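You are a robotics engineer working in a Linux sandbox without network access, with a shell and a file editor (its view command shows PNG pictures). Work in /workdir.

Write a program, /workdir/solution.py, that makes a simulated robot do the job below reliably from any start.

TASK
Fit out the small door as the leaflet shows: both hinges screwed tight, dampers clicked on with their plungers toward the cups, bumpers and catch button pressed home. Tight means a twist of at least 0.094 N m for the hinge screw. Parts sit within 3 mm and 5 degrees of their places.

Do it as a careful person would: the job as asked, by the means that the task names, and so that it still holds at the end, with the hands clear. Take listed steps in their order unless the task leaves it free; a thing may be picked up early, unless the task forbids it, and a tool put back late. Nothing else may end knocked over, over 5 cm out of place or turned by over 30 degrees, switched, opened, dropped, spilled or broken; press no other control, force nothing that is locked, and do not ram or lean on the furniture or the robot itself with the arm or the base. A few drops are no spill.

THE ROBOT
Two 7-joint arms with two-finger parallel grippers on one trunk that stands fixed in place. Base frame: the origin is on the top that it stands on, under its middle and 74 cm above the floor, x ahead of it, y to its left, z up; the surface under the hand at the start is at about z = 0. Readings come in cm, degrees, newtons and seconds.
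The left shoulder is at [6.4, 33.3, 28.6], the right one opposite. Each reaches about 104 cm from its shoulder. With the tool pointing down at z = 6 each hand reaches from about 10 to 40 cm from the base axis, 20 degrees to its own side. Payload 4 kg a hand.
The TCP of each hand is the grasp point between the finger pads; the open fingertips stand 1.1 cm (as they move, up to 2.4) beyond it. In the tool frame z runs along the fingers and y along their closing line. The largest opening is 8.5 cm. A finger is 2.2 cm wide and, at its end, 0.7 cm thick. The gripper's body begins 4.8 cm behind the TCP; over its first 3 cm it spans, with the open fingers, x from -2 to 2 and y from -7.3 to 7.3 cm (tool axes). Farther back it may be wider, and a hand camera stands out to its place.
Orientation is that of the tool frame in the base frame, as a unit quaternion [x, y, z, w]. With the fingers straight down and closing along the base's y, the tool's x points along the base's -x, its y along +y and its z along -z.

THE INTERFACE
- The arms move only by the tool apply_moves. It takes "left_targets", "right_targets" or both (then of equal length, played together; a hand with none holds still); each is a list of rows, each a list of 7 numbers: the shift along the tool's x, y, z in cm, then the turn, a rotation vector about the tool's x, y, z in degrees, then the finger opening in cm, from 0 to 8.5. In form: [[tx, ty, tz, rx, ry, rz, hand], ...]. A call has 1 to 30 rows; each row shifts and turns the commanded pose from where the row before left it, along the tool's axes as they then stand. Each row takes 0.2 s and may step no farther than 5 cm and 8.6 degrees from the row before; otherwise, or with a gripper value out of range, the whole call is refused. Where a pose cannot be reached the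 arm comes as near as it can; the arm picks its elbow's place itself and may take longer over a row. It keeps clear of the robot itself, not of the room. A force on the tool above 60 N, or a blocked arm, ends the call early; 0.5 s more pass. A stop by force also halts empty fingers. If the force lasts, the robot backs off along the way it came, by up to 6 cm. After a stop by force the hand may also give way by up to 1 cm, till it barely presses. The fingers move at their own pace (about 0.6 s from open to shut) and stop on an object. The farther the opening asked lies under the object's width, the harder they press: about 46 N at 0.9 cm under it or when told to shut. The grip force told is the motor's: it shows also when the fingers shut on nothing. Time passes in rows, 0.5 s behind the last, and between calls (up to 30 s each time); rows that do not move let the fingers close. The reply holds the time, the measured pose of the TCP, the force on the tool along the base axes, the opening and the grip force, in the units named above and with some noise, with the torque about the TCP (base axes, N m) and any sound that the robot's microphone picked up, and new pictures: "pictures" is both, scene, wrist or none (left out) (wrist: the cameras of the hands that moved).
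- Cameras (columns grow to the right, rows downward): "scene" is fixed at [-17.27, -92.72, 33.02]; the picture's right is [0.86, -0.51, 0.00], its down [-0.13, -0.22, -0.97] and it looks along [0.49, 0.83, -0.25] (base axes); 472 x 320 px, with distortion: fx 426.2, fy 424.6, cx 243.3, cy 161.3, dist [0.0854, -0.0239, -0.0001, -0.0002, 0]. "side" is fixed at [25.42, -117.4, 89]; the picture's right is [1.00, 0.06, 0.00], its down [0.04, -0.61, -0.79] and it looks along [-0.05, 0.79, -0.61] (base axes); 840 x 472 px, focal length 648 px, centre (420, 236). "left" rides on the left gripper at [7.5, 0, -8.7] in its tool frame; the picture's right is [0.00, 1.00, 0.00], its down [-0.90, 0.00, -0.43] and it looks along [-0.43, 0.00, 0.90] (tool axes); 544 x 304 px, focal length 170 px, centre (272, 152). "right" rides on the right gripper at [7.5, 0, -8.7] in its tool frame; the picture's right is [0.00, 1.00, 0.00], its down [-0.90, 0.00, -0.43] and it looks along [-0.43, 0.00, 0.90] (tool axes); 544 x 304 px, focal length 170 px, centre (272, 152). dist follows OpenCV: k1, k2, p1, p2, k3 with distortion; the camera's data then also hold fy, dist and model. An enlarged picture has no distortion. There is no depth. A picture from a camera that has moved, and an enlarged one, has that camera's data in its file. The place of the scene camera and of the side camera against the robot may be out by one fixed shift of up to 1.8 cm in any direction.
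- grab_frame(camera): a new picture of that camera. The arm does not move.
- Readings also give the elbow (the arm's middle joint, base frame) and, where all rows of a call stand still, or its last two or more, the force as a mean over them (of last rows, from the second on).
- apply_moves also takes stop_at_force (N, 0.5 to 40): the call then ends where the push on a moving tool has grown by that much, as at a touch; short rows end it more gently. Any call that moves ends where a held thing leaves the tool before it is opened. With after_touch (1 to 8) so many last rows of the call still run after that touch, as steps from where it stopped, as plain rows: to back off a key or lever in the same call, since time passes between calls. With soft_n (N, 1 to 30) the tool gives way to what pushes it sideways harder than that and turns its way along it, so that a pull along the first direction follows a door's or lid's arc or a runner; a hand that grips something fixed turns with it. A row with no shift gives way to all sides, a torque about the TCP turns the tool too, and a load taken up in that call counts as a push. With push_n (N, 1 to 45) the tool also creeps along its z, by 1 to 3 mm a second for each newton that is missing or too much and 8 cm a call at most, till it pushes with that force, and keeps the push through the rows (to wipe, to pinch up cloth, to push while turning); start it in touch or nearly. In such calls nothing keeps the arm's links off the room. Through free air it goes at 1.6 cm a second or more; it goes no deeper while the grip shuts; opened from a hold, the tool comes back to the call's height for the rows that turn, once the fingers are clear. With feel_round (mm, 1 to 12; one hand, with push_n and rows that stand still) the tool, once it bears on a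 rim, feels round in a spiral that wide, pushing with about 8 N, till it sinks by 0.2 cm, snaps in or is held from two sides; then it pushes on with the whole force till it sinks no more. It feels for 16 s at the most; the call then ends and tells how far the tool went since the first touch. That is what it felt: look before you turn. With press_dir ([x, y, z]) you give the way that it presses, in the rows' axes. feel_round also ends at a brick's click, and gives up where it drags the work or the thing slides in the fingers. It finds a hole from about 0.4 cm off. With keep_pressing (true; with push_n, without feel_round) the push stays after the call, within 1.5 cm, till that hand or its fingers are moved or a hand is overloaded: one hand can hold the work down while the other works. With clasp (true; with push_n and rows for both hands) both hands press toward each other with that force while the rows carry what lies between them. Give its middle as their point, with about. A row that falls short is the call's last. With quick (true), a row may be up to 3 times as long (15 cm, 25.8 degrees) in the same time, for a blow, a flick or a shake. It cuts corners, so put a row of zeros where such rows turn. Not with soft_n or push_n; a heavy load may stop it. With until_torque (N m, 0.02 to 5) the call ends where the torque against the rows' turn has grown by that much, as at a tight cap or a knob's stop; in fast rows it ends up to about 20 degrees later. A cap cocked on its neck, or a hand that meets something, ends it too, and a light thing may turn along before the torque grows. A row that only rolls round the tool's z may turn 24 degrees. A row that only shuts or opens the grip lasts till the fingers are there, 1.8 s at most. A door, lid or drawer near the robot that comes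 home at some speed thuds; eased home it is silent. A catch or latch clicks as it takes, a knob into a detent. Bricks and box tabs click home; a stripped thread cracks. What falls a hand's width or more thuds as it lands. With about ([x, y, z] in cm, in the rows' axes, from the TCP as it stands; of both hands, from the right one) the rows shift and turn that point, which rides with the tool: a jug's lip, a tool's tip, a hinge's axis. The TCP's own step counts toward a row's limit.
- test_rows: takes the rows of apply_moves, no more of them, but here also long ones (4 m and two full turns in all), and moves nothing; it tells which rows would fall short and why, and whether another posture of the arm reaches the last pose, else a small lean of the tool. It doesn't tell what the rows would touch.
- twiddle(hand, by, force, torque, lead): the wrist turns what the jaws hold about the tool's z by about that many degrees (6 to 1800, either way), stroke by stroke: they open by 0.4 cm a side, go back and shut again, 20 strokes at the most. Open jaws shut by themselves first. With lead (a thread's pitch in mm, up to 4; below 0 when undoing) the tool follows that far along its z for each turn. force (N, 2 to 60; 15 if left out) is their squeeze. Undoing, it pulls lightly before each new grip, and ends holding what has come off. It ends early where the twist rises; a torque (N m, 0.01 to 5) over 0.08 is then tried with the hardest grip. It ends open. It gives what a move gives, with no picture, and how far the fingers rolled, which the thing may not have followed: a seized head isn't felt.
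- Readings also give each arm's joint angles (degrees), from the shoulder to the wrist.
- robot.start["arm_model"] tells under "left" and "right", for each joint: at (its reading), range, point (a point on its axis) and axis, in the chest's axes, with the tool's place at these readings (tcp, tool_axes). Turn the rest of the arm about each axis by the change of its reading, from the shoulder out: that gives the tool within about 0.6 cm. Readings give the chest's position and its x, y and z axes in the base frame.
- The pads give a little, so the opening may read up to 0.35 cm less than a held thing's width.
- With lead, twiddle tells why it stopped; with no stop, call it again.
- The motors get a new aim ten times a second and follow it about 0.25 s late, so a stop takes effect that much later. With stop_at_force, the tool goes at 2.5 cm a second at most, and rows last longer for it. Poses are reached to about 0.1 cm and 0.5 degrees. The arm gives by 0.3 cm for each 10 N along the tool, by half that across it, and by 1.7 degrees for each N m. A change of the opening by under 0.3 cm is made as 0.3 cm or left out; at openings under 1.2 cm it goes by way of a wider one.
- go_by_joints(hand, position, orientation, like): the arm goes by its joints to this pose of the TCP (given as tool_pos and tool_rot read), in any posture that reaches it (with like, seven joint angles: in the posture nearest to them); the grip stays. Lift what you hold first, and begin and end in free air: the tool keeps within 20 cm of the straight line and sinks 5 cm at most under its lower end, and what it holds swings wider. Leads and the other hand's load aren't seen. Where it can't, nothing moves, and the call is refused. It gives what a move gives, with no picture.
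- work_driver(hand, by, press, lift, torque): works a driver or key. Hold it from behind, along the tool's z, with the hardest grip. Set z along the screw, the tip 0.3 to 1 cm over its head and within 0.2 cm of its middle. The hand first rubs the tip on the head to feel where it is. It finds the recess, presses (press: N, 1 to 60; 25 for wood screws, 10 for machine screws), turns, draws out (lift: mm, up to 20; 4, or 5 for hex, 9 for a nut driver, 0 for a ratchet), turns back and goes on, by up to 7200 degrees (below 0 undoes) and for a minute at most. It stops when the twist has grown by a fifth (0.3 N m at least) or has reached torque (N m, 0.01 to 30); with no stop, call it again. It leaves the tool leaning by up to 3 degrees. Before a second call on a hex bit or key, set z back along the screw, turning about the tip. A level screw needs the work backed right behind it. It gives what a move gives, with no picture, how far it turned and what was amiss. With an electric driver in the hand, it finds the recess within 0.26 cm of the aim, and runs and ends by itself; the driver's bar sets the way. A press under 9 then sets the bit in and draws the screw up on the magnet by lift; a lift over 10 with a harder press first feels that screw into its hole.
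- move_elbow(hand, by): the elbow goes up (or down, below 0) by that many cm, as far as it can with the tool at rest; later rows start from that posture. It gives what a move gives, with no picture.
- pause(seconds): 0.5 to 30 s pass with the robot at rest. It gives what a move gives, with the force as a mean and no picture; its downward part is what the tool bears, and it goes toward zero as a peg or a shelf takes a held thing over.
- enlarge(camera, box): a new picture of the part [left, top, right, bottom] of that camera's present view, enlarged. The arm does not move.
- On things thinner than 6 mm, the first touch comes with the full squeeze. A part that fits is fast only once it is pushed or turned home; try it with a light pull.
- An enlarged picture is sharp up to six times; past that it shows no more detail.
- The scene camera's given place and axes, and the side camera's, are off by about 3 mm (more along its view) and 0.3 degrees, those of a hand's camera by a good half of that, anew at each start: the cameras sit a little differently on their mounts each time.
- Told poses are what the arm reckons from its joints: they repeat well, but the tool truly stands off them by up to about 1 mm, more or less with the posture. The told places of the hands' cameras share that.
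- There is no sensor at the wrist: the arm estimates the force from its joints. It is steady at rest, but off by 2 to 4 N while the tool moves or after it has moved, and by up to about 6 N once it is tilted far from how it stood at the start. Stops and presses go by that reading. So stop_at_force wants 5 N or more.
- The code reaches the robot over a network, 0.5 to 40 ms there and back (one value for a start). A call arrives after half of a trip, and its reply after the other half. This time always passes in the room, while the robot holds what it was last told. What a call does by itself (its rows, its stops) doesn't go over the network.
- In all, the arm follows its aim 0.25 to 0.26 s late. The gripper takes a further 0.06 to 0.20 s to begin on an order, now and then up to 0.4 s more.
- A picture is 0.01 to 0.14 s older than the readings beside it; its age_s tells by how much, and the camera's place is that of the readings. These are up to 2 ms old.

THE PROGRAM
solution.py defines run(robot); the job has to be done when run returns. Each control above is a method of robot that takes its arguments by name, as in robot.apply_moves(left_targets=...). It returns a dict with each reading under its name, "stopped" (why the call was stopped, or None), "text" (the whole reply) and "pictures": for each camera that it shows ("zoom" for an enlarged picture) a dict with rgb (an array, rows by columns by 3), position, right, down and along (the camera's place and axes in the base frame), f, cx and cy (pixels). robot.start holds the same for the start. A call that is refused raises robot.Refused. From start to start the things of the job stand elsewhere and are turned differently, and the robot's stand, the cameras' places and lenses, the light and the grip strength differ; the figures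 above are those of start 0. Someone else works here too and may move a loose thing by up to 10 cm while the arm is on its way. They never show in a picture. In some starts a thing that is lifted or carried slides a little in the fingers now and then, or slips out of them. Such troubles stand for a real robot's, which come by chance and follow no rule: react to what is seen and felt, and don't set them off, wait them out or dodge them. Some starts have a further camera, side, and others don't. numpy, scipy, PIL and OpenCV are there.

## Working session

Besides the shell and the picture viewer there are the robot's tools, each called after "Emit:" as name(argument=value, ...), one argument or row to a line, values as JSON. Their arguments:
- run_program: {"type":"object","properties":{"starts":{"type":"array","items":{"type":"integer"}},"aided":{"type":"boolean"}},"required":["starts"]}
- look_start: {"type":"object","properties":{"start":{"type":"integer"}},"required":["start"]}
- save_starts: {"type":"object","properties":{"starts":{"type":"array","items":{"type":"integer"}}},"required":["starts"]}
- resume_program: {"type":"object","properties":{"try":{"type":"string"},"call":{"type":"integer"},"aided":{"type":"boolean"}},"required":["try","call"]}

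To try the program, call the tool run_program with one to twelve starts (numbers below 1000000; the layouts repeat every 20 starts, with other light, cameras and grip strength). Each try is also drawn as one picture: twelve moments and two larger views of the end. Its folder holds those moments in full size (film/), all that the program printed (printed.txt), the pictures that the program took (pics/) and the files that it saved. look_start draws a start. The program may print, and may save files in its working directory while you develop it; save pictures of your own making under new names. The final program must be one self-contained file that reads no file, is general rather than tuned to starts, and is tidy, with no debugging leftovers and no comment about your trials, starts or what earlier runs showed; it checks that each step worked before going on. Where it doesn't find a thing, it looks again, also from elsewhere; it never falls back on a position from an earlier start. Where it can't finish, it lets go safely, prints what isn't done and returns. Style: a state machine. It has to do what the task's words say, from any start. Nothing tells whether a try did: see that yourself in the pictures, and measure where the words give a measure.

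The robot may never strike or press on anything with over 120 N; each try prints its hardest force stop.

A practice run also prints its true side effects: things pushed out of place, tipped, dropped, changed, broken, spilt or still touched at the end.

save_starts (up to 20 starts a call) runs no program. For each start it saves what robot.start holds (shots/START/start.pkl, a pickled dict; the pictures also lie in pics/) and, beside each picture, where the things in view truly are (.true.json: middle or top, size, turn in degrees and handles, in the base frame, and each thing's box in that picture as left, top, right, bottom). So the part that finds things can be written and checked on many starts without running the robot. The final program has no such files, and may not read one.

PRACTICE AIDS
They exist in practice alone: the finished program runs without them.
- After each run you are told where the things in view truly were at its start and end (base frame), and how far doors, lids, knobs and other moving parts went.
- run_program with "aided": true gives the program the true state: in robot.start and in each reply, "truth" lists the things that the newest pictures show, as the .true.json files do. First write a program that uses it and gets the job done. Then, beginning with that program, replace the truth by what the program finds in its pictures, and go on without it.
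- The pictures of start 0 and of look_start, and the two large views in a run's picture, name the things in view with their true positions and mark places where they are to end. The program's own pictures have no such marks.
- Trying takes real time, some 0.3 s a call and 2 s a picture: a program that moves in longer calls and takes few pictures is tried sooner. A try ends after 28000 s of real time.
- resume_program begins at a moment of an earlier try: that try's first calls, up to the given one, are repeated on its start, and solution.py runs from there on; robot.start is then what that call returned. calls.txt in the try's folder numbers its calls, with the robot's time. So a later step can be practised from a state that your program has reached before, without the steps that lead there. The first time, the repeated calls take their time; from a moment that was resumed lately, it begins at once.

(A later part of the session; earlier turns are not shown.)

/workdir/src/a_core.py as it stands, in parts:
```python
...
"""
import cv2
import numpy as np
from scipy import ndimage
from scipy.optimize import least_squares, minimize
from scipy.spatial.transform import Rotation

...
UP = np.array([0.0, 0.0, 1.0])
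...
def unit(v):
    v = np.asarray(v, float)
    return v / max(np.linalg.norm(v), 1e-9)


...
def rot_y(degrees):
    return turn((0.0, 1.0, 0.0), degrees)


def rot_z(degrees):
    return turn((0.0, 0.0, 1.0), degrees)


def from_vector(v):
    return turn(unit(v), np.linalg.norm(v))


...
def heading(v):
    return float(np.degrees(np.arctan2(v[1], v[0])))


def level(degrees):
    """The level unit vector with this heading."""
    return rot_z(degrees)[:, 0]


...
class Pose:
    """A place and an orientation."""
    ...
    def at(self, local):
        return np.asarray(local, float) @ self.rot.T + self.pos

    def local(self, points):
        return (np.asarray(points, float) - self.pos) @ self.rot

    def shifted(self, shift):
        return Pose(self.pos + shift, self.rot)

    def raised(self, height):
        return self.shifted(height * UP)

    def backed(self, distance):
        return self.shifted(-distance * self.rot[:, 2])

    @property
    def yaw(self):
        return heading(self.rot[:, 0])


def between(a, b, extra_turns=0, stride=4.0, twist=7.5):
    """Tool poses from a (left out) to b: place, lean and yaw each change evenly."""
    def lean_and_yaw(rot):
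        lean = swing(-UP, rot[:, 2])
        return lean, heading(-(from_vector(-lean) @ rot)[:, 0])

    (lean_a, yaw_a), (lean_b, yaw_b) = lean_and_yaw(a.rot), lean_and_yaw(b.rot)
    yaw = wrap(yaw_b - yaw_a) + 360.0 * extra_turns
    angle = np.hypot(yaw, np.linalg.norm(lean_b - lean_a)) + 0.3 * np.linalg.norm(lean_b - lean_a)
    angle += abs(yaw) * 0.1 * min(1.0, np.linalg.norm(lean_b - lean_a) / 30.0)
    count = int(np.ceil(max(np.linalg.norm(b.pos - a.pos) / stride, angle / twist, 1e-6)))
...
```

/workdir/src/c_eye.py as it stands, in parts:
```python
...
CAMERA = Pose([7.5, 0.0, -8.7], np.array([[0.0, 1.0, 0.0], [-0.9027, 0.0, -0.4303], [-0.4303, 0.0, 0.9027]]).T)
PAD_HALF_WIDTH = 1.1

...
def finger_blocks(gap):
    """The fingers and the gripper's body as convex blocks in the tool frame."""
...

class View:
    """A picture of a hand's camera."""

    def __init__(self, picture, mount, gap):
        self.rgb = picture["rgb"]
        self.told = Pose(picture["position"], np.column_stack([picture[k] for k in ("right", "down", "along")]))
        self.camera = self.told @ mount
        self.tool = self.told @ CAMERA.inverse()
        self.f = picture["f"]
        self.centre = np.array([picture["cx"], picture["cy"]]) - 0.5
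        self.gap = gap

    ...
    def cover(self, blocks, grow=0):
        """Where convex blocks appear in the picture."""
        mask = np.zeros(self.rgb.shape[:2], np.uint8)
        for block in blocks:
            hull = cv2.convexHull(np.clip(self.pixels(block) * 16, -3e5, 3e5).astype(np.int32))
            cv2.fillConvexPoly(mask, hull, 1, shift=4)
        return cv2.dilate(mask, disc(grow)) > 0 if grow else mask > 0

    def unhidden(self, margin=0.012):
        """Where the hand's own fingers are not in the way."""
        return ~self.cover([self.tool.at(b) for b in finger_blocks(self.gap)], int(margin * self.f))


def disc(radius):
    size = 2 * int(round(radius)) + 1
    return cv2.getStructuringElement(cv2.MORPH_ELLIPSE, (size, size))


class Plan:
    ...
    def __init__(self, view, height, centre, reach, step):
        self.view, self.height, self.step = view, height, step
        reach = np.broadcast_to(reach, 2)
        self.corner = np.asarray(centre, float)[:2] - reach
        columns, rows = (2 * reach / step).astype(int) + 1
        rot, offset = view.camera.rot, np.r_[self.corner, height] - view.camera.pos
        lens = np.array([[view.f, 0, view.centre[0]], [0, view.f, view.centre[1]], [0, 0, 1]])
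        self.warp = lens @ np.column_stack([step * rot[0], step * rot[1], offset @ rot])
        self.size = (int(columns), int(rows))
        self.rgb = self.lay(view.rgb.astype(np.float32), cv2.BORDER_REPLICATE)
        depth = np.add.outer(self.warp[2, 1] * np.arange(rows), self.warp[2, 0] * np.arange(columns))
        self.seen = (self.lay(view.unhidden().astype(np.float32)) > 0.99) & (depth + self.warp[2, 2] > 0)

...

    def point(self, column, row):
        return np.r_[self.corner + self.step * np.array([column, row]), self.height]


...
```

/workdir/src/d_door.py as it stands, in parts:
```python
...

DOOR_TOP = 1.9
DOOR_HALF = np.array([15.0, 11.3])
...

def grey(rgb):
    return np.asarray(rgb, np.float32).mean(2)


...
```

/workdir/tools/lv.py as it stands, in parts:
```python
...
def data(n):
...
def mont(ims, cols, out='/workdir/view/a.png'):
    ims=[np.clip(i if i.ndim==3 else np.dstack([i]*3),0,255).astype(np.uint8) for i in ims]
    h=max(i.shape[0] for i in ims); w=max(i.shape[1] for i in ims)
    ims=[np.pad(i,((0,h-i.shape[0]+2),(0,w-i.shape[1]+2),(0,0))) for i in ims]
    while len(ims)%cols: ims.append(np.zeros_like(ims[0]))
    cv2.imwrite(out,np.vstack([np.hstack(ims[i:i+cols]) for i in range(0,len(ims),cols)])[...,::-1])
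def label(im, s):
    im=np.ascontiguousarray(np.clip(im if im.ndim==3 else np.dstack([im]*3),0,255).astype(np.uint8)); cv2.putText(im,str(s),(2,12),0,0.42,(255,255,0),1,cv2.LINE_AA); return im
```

View /workdir/view/a.png

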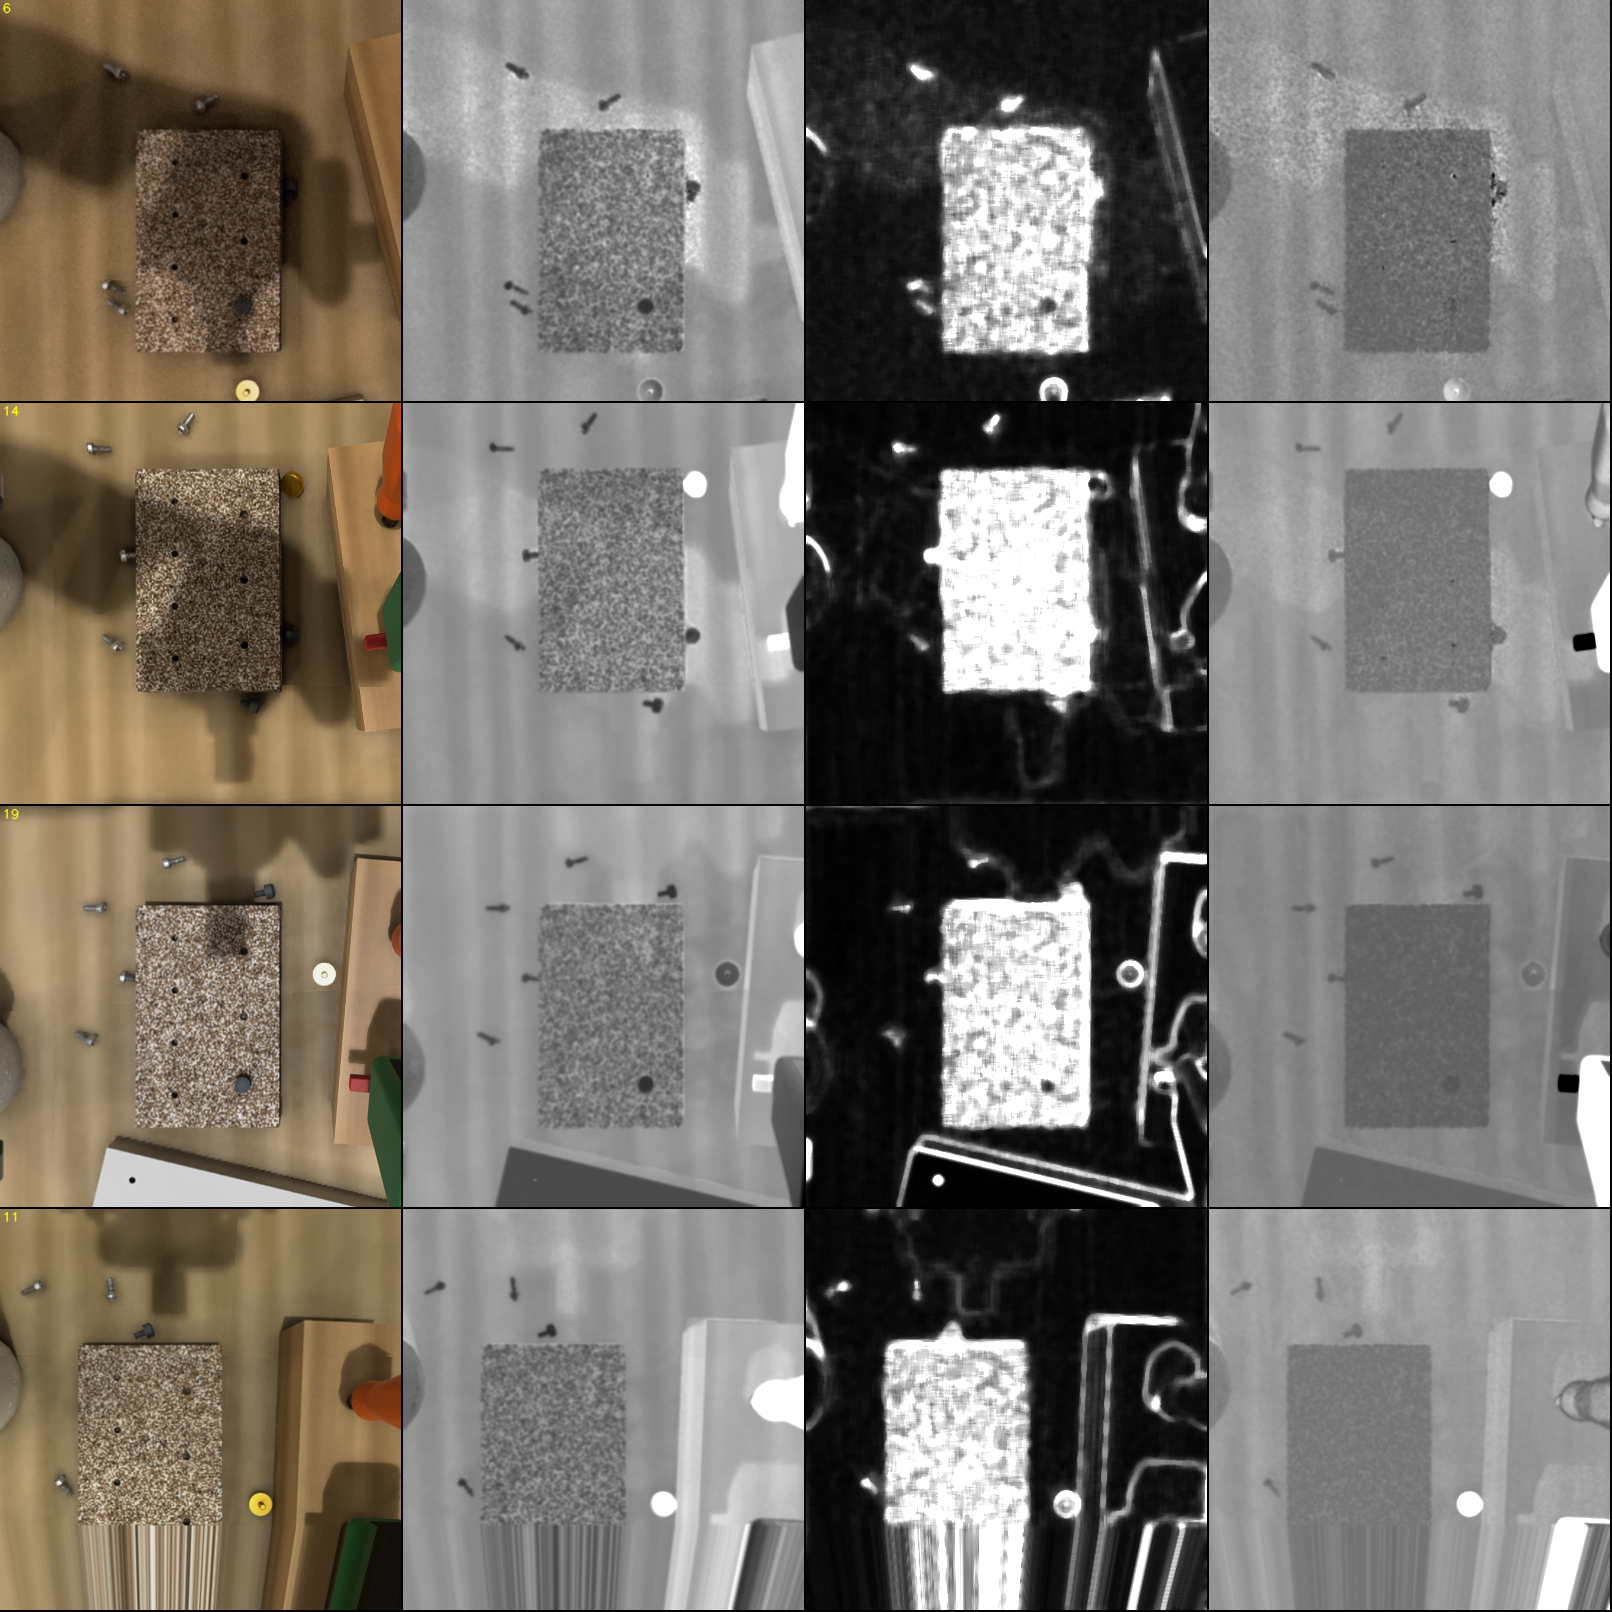

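```bash
cd /workdir; python - <<'E'
s=open('src/a_core.py').read()
s=s.replace("import cv2\nimport numpy as np\nfrom scipy import ndimage\nfrom scipy.optimize import least_squares, minimize\n","from functools import cached_property, lru_cache\n\nimport cv2\nimport numpy as np\nfrom scipy import ndimage\nfrom scipy.optimize import least_squares\nfrom scipy.spatial import ConvexHull\n")
s=s.replace('''    return v / max(np.linalg.norm(v), 1e-9)''','''    return v / np.maximum(np.linalg.norm(v, axis=-1, keepdims=True), 1e-9)''')
s=s.replace('''    @property
    def yaw(self):''','''    def nudged(self, shift=(0.0, 0.0, 0.0), turned=(0.0, 0.0, 0.0)):
        """Shifted, and turned about its own origin, in the base's axes."""
        return Pose(self.pos + shift, from_vector(turned) @ self.rot)

    @property
    def yaw(self):''')
open('src/a_core.py','w').write(s)
E
git init -q 2>/dev/null; mv src/d_door.py src/e_door.py; mv src/c_eye.py src/d_eye.py
cat > src/c_shapes.py <<'E'


# ----------------------------------------------------------------------------- shapes

def corners(xs, ys, zs):
    return np.array([[x, y, z] for x in xs for y in ys for z in zs], float)


def ring(x, y, z, radius, count):
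    """Points round a level circle, and its directions there."""
    angles = np.arange(count) * 2.0 * np.pi / count
    cos, sin, zero = np.cos(angles), np.sin(angles), np.zeros(count)
    return np.column_stack([x + radius * cos, y + radius * sin, z + zero]), np.column_stack([-sin, cos, zero])


def stretch(a, b, step):
    """Points along a straight edge, and its direction there."""
    count = max(1, round(np.linalg.norm(b - a) / step))
    return a + np.outer((np.arange(count) + 0.5) / count, b - a), np.tile(unit(b - a), (count, 1))


class Solid:
    """A shape made of boxes (xs, ys, zs) and round pieces (x, y, z, radius, higher z, radius),
    with circles (x, y, z, radius) marked on it. Its edges are sampled a step apart."""

    def __init__(self, boxes=(), rounds=(), circles=(), step=0.15):
        self.rounds, self.step = rounds, step
        self.blocks = [corners(*box) for box in boxes]
        edges = [stretch(block[i], block[i | bit], step)
                 for block in self.blocks for i in range(8) for bit in (1, 2, 4) if not i & bit]
        circles = set(circles)
        for x, y, z0, r0, z1, r1 in rounds:
            self.blocks.append(np.vstack([ring(x, y, z0, r0, 16)[0], ring(x, y, z1, r1, 16)[0]]))
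            circles |= {(x, y, z0, r0), (x, y, z1, r1)}
        edges += [ring(*circle, max(10, int(6.3 * circle[3] / step))) for circle in sorted(circles)]
        self.points, self.tangents = (np.vstack(column) for column in zip(*edges))
        faces = [np.unique(ConvexHull(block).equations.round(6), axis=0) for block in self.blocks]
        self.first_faces = np.cumsum([0] + [len(f) for f in faces[:-1]])
        self.normals, self.offsets = np.vstack(faces)[:, :3], -np.vstack(faces)[:, 3] - 0.005
        self.corners = np.vstack(self.blocks)

    def entry(self, eye, points):
        """The share of the way from an eye to each point at which the shape is met; inf if never."""
        toward = (points - eye) @ self.normals.T + 1e-12
        share = (self.offsets - self.normals @ eye) / toward
        enter = np.maximum.reduceat(np.where(toward < 0, share, -np.inf), self.first_faces, axis=1)
        leave = np.minimum.reduceat(np.where(toward > 0, share, np.inf), self.first_faces, axis=1)
        return np.where((enter < leave) & (leave > 0), enter, np.inf).min(1)

    def edges(self, eye):
        """The edge points that an eye sees, their directions, the direction across each
        edge, and whether that leads out of the outline (1), into it (-1) or neither (0)."""
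        edges = [(self.points, self.tangents)]
        for x, y, z0, r0, z1, r1 in self.rounds:
            away, slope = eye[:2] - (x, y), (r1 - r0) / (z1 - z0)
            cosine = (r0 + slope * (eye[2] - z0)) / max(np.linalg.norm(away), 1e-6)
            for sign in (-1.0, 1.0) if abs(cosine) < 1.0 else ():
                out = level(heading(away) + sign * np.degrees(np.arccos(cosine)))
                edges.append(stretch(r0 * out + (x, y, z0), r1 * out + (x, y, z1), 0.7 * self.step))
        points, tangents = (np.vstack(column) for column in zip(*edges))
        across = np.cross(tangents, unit(points - eye))
        seen = (self.entry(eye, points) > 1.0 - 0.04 / np.linalg.norm(eye)) & (np.linalg.norm(across, axis=1) > 0.3)
        points, tangents, across = points[seen], tangents[seen], unit(across[seen])
        inner, outer = (np.isfinite(self.entry(eye, points + s * 0.4 * self.step * across)) for s in (-1, 1))
        return points, tangents, across, inner.astype(float) - outer


class Body:
    """A shape at a pose."""

    def __init__(self, solid, pose):
        self.solid, self.pose = solid, pose

    @property
    def blocks(self):
        return [self.pose.at(block) for block in self.solid.blocks]

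    def hides(self, eye, points):
        return self.solid.entry(self.pose.local(eye), self.pose.local(points)) < 1.0


def span(half):
    return -half, half


def fingertip(gap):
    """How far the fingertips stand beyond the TCP at an opening."""
    return 2.4 - 5.715 + np.sqrt(5.715 ** 2 - (gap / 2.0 - 0.55) ** 2)


PAD = 1.1                 # half the width of a finger's pad
PAD_THICKNESS = 0.75


@lru_cache(maxsize=None)
def fingers(gap):
    """The pads, the links behind them and the palm, in the tool frame."""
    tip, half = fingertip(gap), gap / 2.0
    boxes = []
    for x, inner, outer, low, high in ((PAD, 0.0, PAD_THICKNESS, 0.0, 3.8), (0.8, 0.7, 1.5, 0.55, 4.0),
                                       (2.0, 0.0, 3.2, 3.7, 5.4), (2.0, 0.0, 4.7 - 0.4 * half, 5.4, tip + 7.0)):
        boxes += [(span(x), (s * (half + inner), s * (half + outer)), (tip - high, tip - low)) for s in (-1, 1)]
    return Solid(boxes + [(span(2.0), span(max(6.4, half + 3.0)), (-8.5, -5.8))], step=5.0)


# The door: the origin is the middle of its top face, the cups lie toward -y.
DOOR_TOP = 1.9
HINGE_SEATS = np.array([[-8.5, -8.1, 0.0], [8.5, -8.1, 0.0]])       # between each hinge's screw holes
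SCREW_HOLES = np.array([[-10.9, -8.1, 0.0], [-6.1, -8.1, 0.0], [6.1, -8.1, 0.0], [10.9, -8.1, 0.0]])
BUMPER_HOLES = np.array([[-12.5, 9.3, 0.0], [12.5, 9.3, 0.0]])
BUTTON_HOLE = np.array([0.0, 9.3, 0.0])
DOOR_HOLES = np.vstack([SCREW_HOLES, BUMPER_HOLES, BUTTON_HOLE])
HOLE_RADIUS = 0.24
DOOR = Solid([(span(15.0), span(11.3), (-DOOR_TOP, 0.0))], step=0.8)

# The boards that the parts come on, and the block with the screwdrivers: the origin is on top.
BOARD_TOP = 2.2
SCREW_BOARD = Solid([(span(5.5), span(8.5), (-BOARD_TOP, 0.0))], step=0.5)
HINGE_BOARD = Solid([(span(11.0), span(8.5), (-BOARD_TOP, 0.0))], step=0.5)
BLOCK_TOP = 7.0
BLOCK = Solid([(span(3.5), span(9.5), (-BLOCK_TOP, 0.0))], step=0.5)

# The screwdrivers: the origin is on top of the handle; the electric one's bar lies along x.
DRIVER_TOP, DRIVER_LENGTH = 22.6, 22.0
DRIVER = Solid([(span(2.1), span(2.1), (-13.4, 0.0))], step=0.4)
HAND_DRIVER_TOP = 19.6
HAND_DRIVER = Solid(rounds=[(0.0, 0.0, -10.0, 1.2, 0.0, 1.5)], step=0.4)

# A hinge: the origin is on top of its flange, between the screw holes; x runs along its arm.
FLANGE = 0.25
FLANGE_HOLES = np.array([[0.0, -2.4, 0.0], [0.0, 2.4, 0.0]])
ARM_TOP = 1.53
HINGE = Solid([((1.45, 7.9), span(0.78), (0.2, ARM_TOP)),
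               (span(0.93), (1.55, 3.13), (-FLANGE, 0.0)), (span(0.93), (-3.13, -1.55), (-FLANGE, 0.0))],
              [(0.95, 0.0, -FLANGE, 1.87, 0.0, 1.87), (0.95, 0.0, -1.38, 1.72, -FLANGE, 1.72)],
              [(0.95, 0.0, 0.0, 1.53), (0.0, -2.4, 0.0, 0.3), (0.0, 2.4, 0.0, 0.3)], step=0.25)

# A damper: the origin is on top of its body; x runs toward the plunger.
DAMPER = Solid([(span(1.6), span(1.1), (-1.2, 0.0)), ((1.6, 2.8), span(0.7), (-0.95, -0.2)),
                (span(1.4), (0.8, 1.1), (-2.0, -1.2)), (span(1.4), (-1.1, -0.8), (-2.0, -1.2))], step=0.2)


class Peg:
    """A screw, bumper or button. Its origin is the middle of its head, and its stem runs along -z."""

    def __init__(self, name, radius, head, crown, stem, rests):
        self.name, self.radius, self.head, self.rests = name, radius, head, rests
        self.top, self.tip = head / 2 + crown[0], head / 2 + stem
        self.solid = Solid(rounds=[(0.0, 0.0, -self.tip, 0.25, -head / 2, 0.25),
                                   (0.0, 0.0, -head / 2, radius, head / 2, radius),
                                   (0.0, 0.0, head / 2, radius, self.top, crown[1])], step=0.1)

    def lying(self, place, tilt, yaw):
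        """Its pose on a surface: tilted from upright, with the stem toward yaw."""
        rot = rot_z(yaw) @ rot_y(-tilt)
        return Pose(place - UP * (self.solid.corners @ rot[2]).min(), rot)


SCREW = Peg("screw", 0.45, 0.28, (0.2, 0.28), 1.3, (80.0, 180.0))
BUMPER = Peg("bumper", 0.6, 0.56, (0.14, 0.48), 0.9, (90.0, 67.0, 180.0))
BUTTON = Peg("catch button", 0.9, 0.5, (0.1, 0.8), 0.9, (52.0, 90.0, 180.0))
E
python - <<'E'
s=open('/workdir/src/d_eye.py').read()
a=s.index("PAD_HALF_WIDTH"); b=s.index("class View:")
s=s[:a]+"\n\n"+s[b:]
s=s.replace('''    def unhidden(self, margin=0.012):
        """Where the hand's own fingers are not in the way."""
        return ~self.cover([self.tool.at(b) for b in finger_blocks(self.gap)], int(margin * self.f))
''','''    @property
    def fingers(self):
        return Body(fingers(round(self.gap, 1)), self.tool)

    @cached_property
    def unhidden(self):
        """Where the hand's own fingers are not in the way."""
        return ~self.cover(self.fingers.blocks, int(0.012 * self.f))

    @cached_property
    def tones(self):
        """Logarithms of the brightness, of red against blue, and of green against both."""
        red, green, blue = cv2.split(np.log(cv2.GaussianBlur(self.rgb, (0, 0), 0.6) + 5.0))
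        return cv2.merge([(red + green + blue) / 3.0, red - blue, green - (red + blue) / 2.0])
''')
s=s.replace("view.unhidden()","view.unhidden").replace('self.rgb = picture["rgb"]','self.rgb = np.float32(picture["rgb"])').replace("view.rgb.astype(np.float32)","view.rgb")
s=s.replace('''    def point(self, column, row):''','''    def cover(self, blocks):
        """Where convex blocks appear in the plan."""
        mask = np.zeros(self.size[::-1], np.uint8)
        for block in blocks:
            eye = self.view.camera.pos
            flat = eye[:2] + (block[:, :2] - eye[:2]) * (eye[2] - self.height) / np.maximum(eye[2] - block[:, 2:], 0.5)
            hull = cv2.convexHull(np.int32((flat - self.corner) / self.step * 16))
            cv2.fillConvexPoly(mask, hull, 1, shift=4)
        return mask > 0

    def point(self, column, row):''')
open('/workdir/src/d_eye.py','w').write(s)
s=open('/workdir/src/e_door.py').read()
a=s.index("DOOR_TOP ="); b=s.index("def grey")
open('/workdir/src/e_door.py','w').write(s[:a]+s[b:])
E
cat > src/f_fit.py <<'E'


# ----------------------------------------------------------------------------- fitting shapes to pictures

def ramp(values, low, high):
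    """-1 at low and beyond, 1 at high and beyond."""
    return np.clip((2.0 * values - low - high) / (high - low), -1.0, 1.0).astype(np.float32)


def blur(image, sigma):
    return cv2.GaussianBlur(image, (0, 0), max(sigma, 0.3))


def match(plan, evidence, solid, poses, band=0.0):
    """Slides a shape's outline over a plan of evidence (1: thing, -1: no thing, 0: unknown), for
    each of some poses. Gives (evidence inside less that in a band round it, in cm2, pose), best first."""
    found = []
    for pose in poses:
        inside = np.float32(plan.cover(Body(solid, pose).blocks))
        pattern = 2.0 * inside - cv2.dilate(inside, disc(band / plan.step)) if band else inside
        left, top, width, tall = cv2.boundingRect(np.uint8(pattern != 0))
        if width:
            scores = cv2.filter2D(evidence, -1, pattern[top:top + tall, left:left + width],
                                  borderType=cv2.BORDER_CONSTANT)
            _, score, _, (column, row) = cv2.minMaxLoc(scores)
            shift = plan.step * np.array([column - width // 2 - left, row - tall // 2 - top, 0.0])
            found.append((score * plan.step ** 2, pose.shifted(shift)))
    return sorted(found, key=lambda entry: -entry[0])


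class Sight:
    """A view for a fit: what is evidence of the thing in it, and which bodies may hide the thing."""

    def __init__(self, view, evidence=None, hiders=(), edge_weight=1.0):
        self.view, self.hiders, self.edge_weight = view, [view.fingers, *hiders], edge_weight
        self.layers = np.dstack([view.tones[..., :2], view.tones[..., 0] * 0.0 if evidence is None else evidence])

    def probe(self, solid, pose, reach, pitch):
        """The shape's visible edge points, the directions across them, and how much the
        picture looks like an edge when each is shifted across, by pitch after pitch up to reach."""
        view, eye = self.view, self.view.camera.pos
        points, tangents, across, side = solid.edges(pose.local(eye))
        world, outward = pose.at(points), across @ pose.rot.T
        pixels = view.pixels(world)
        seen = np.all((pixels > 2) & (pixels < np.array(view.rgb.shape[1::-1]) - 3), axis=1)
        for body in self.hiders:
            for offset in (-0.05, 0.05):
                seen &= ~body.hides(eye, world + offset * outward)
        shifts = pitch * np.arange(-int(reach / pitch) - 1, int(reach / pitch) + 2)
        if not seen.any():
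            return points[seen], outward[seen], np.zeros((0, len(shifts)), np.float32)
        world, outward, pixels = world[seen], outward[seen], pixels[seen]
        normal = (view.pixels(world + 0.01 * outward) - pixels) / 0.01
        along = (view.pixels(world + 0.01 * tangents[seen] @ pose.rot.T) - pixels) / 0.01
        lines = pixels[:, None] + normal[:, None] * shifts[:, None]
        profiles = sum(cv2.remap(self.layers, np.float32(lines + s * solid.step * along[:, None]), None,
                                 cv2.INTER_LINEAR, borderMode=cv2.BORDER_REPLICATE) for s in (-0.4, -0.13, 0.13, 0.4)) / 4
        sigma = max(0.9 / view.scale(world[0]), 0.018) / pitch
        slopes = 2.5 * sigma * ndimage.gaussian_filter1d(profiles[..., :2], sigma, axis=1, order=1)
        strength = slopes[..., 0] ** 2 + slopes[..., 1] ** 2
        peak = ndimage.maximum_filter1d(strength, 2 * int(2.5 * sigma) + 1, axis=1)
        edge = (strength / (peak + 1e-9)) ** 2 * strength / (strength + 0.1 ** 2)
        wide = max(sigma, 0.05 / pitch, 0.2 * reach / pitch)
        step = -1.25 * wide * ndimage.gaussian_filter1d(profiles[..., 2], wide, axis=1, order=1)
        return points[seen], outward, self.edge_weight * edge + side[seen, None] * step


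def fit(solid, place, spread, sights, pull=0.0):
    """The pose place(x) at which a shape's edges lie best on those in the pictures, and how well they do.
    Each x is sought within its spread round 0, to which it is drawn by pull."""
    spread, chance = np.array(spread, float), np.random.default_rng(0)
    x, score = np.zeros(len(spread)), 0.0
    for share in (1.0, 0.35, 0.12):
        pose = place(x)
        moved = [place(x + 0.01 * share * spread * one) for one in np.eye(len(x))]
        sweep = np.sqrt(sum(np.max(np.sum((m.at(solid.corners) - pose.at(solid.corners)) ** 2, 1)) for m in moved)) / 0.01
        pitch = max(0.7 / max(sight.view.scale(pose.pos) for sight in sights), 0.012, sweep / 70)
        reach = sweep + 8 * pitch
        points, outward, table = (np.vstack(column) for column in
                                  zip(*(sight.probe(solid, pose, reach, pitch) for sight in sights)))
        if len(points) < 8:
            return pose, 0.0
        gains = np.array([np.sum((m.at(points) - pose.at(points)) * outward, 1) for m in moved]) / (0.01 * pitch)
        middle, rows = table.shape[1] // 2, table.shape[1] * np.arange(len(points))
        best, width = np.zeros(len(x)), np.full(len(x), 0.55)
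        for count in (150 * len(x), 200, 150, 100):
            smooth = ndimage.gaussian_filter1d(table, max(0.5, 0.12 * np.median(np.abs(gains.T) @ width)), axis=1).ravel()
            trials = np.clip(best + width * chance.standard_normal((count, len(x))), -1.0, 1.0)
            trials[0] = best
            where = np.clip(trials @ gains + middle, 0, 2 * middle - 1.001)
            index, part = where.astype(int) + rows, where % 1.0
            scores = np.mean(smooth[index] * (1 - part) + smooth[index + 1] * part, axis=1)
            order = np.argsort(pull * np.sum((x / spread + share * trials) ** 2, 1) - scores)
            best, width, score = trials[order[:3]].mean(0), 0.3 * width + 0.5 * trials[order[:12]].std(0), scores[order[0]]
        x = x + share * spread * best
    return place(x), float(score)


def slide(pose):
    """Poses shifted by x[0], x[1] and turned by x[2] on the level."""
    return lambda x: pose.nudged((x[0], x[1], 0.0), (0.0, 0.0, x[2]))
E
cat >> tools/lv.py <<'E'
def draw(view, bodies, around=None, size=None, scale=3, base=None):
    im = np.clip(view.rgb if base is None else np.dstack([base*100+128]*3),0,255)
    if around is None: lo=np.zeros(2,int); hi=np.array(im.shape[1::-1])
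    else:
        c=view.pixels(np.array(around,float)); r=size*view.scale(np.array(around,float)); lo=np.round(c-r).astype(int); hi=np.round(c+r).astype(int)
        scale = scale/(hi[0]-lo[0]) if scale>20 else scale
    M=np.array([[scale,0,-lo[0]*scale],[0,scale,-lo[1]*scale]],float)
    out=cv2.warpAffine(im,M,tuple(np.round((hi-lo)*scale).astype(int)),flags=cv2.INTER_CUBIC).clip(0,255).astype(np.uint8)
    for b,col in zip(bodies,[(0,255,0),(255,0,0),(0,200,255),(255,0,255)]*9):
        p=b.solid.edges(b.pose.local(view.camera.pos))[0]
        for q in (view.pixels(b.pose.at(p))-lo)*scale: cv2.circle(out,tuple(np.round(np.clip(q,-9999,9999)*8).astype(int)),5,col,-1,cv2.LINE_AA,3)
    return out
def hinge_truth(t):
    rot = rot_z(t['yaw']-90) @ rot_y(t['tilt'])
    return Pose(np.array(t['centre']) - rot @ [3.45,0,0.12], rot)
E
python - <<'E'
exec(open('/workdir/tools/lv.py').read())
ims=[]
for n in (0,1,5,10,12,18,19,7):
    o,T,view=data(n)
    for k,t in enumerate(T('soft')[:2]):
        v=view(f'h{k}'); h=hinge_truth(t); ims.append(label(draw(v,[Body(HINGE,h)],h.at([3.4,0,0]),5.2,400),f'{n} {t["tilt"]}'))
mont(ims,4)
E
```

```text
(no output)
```

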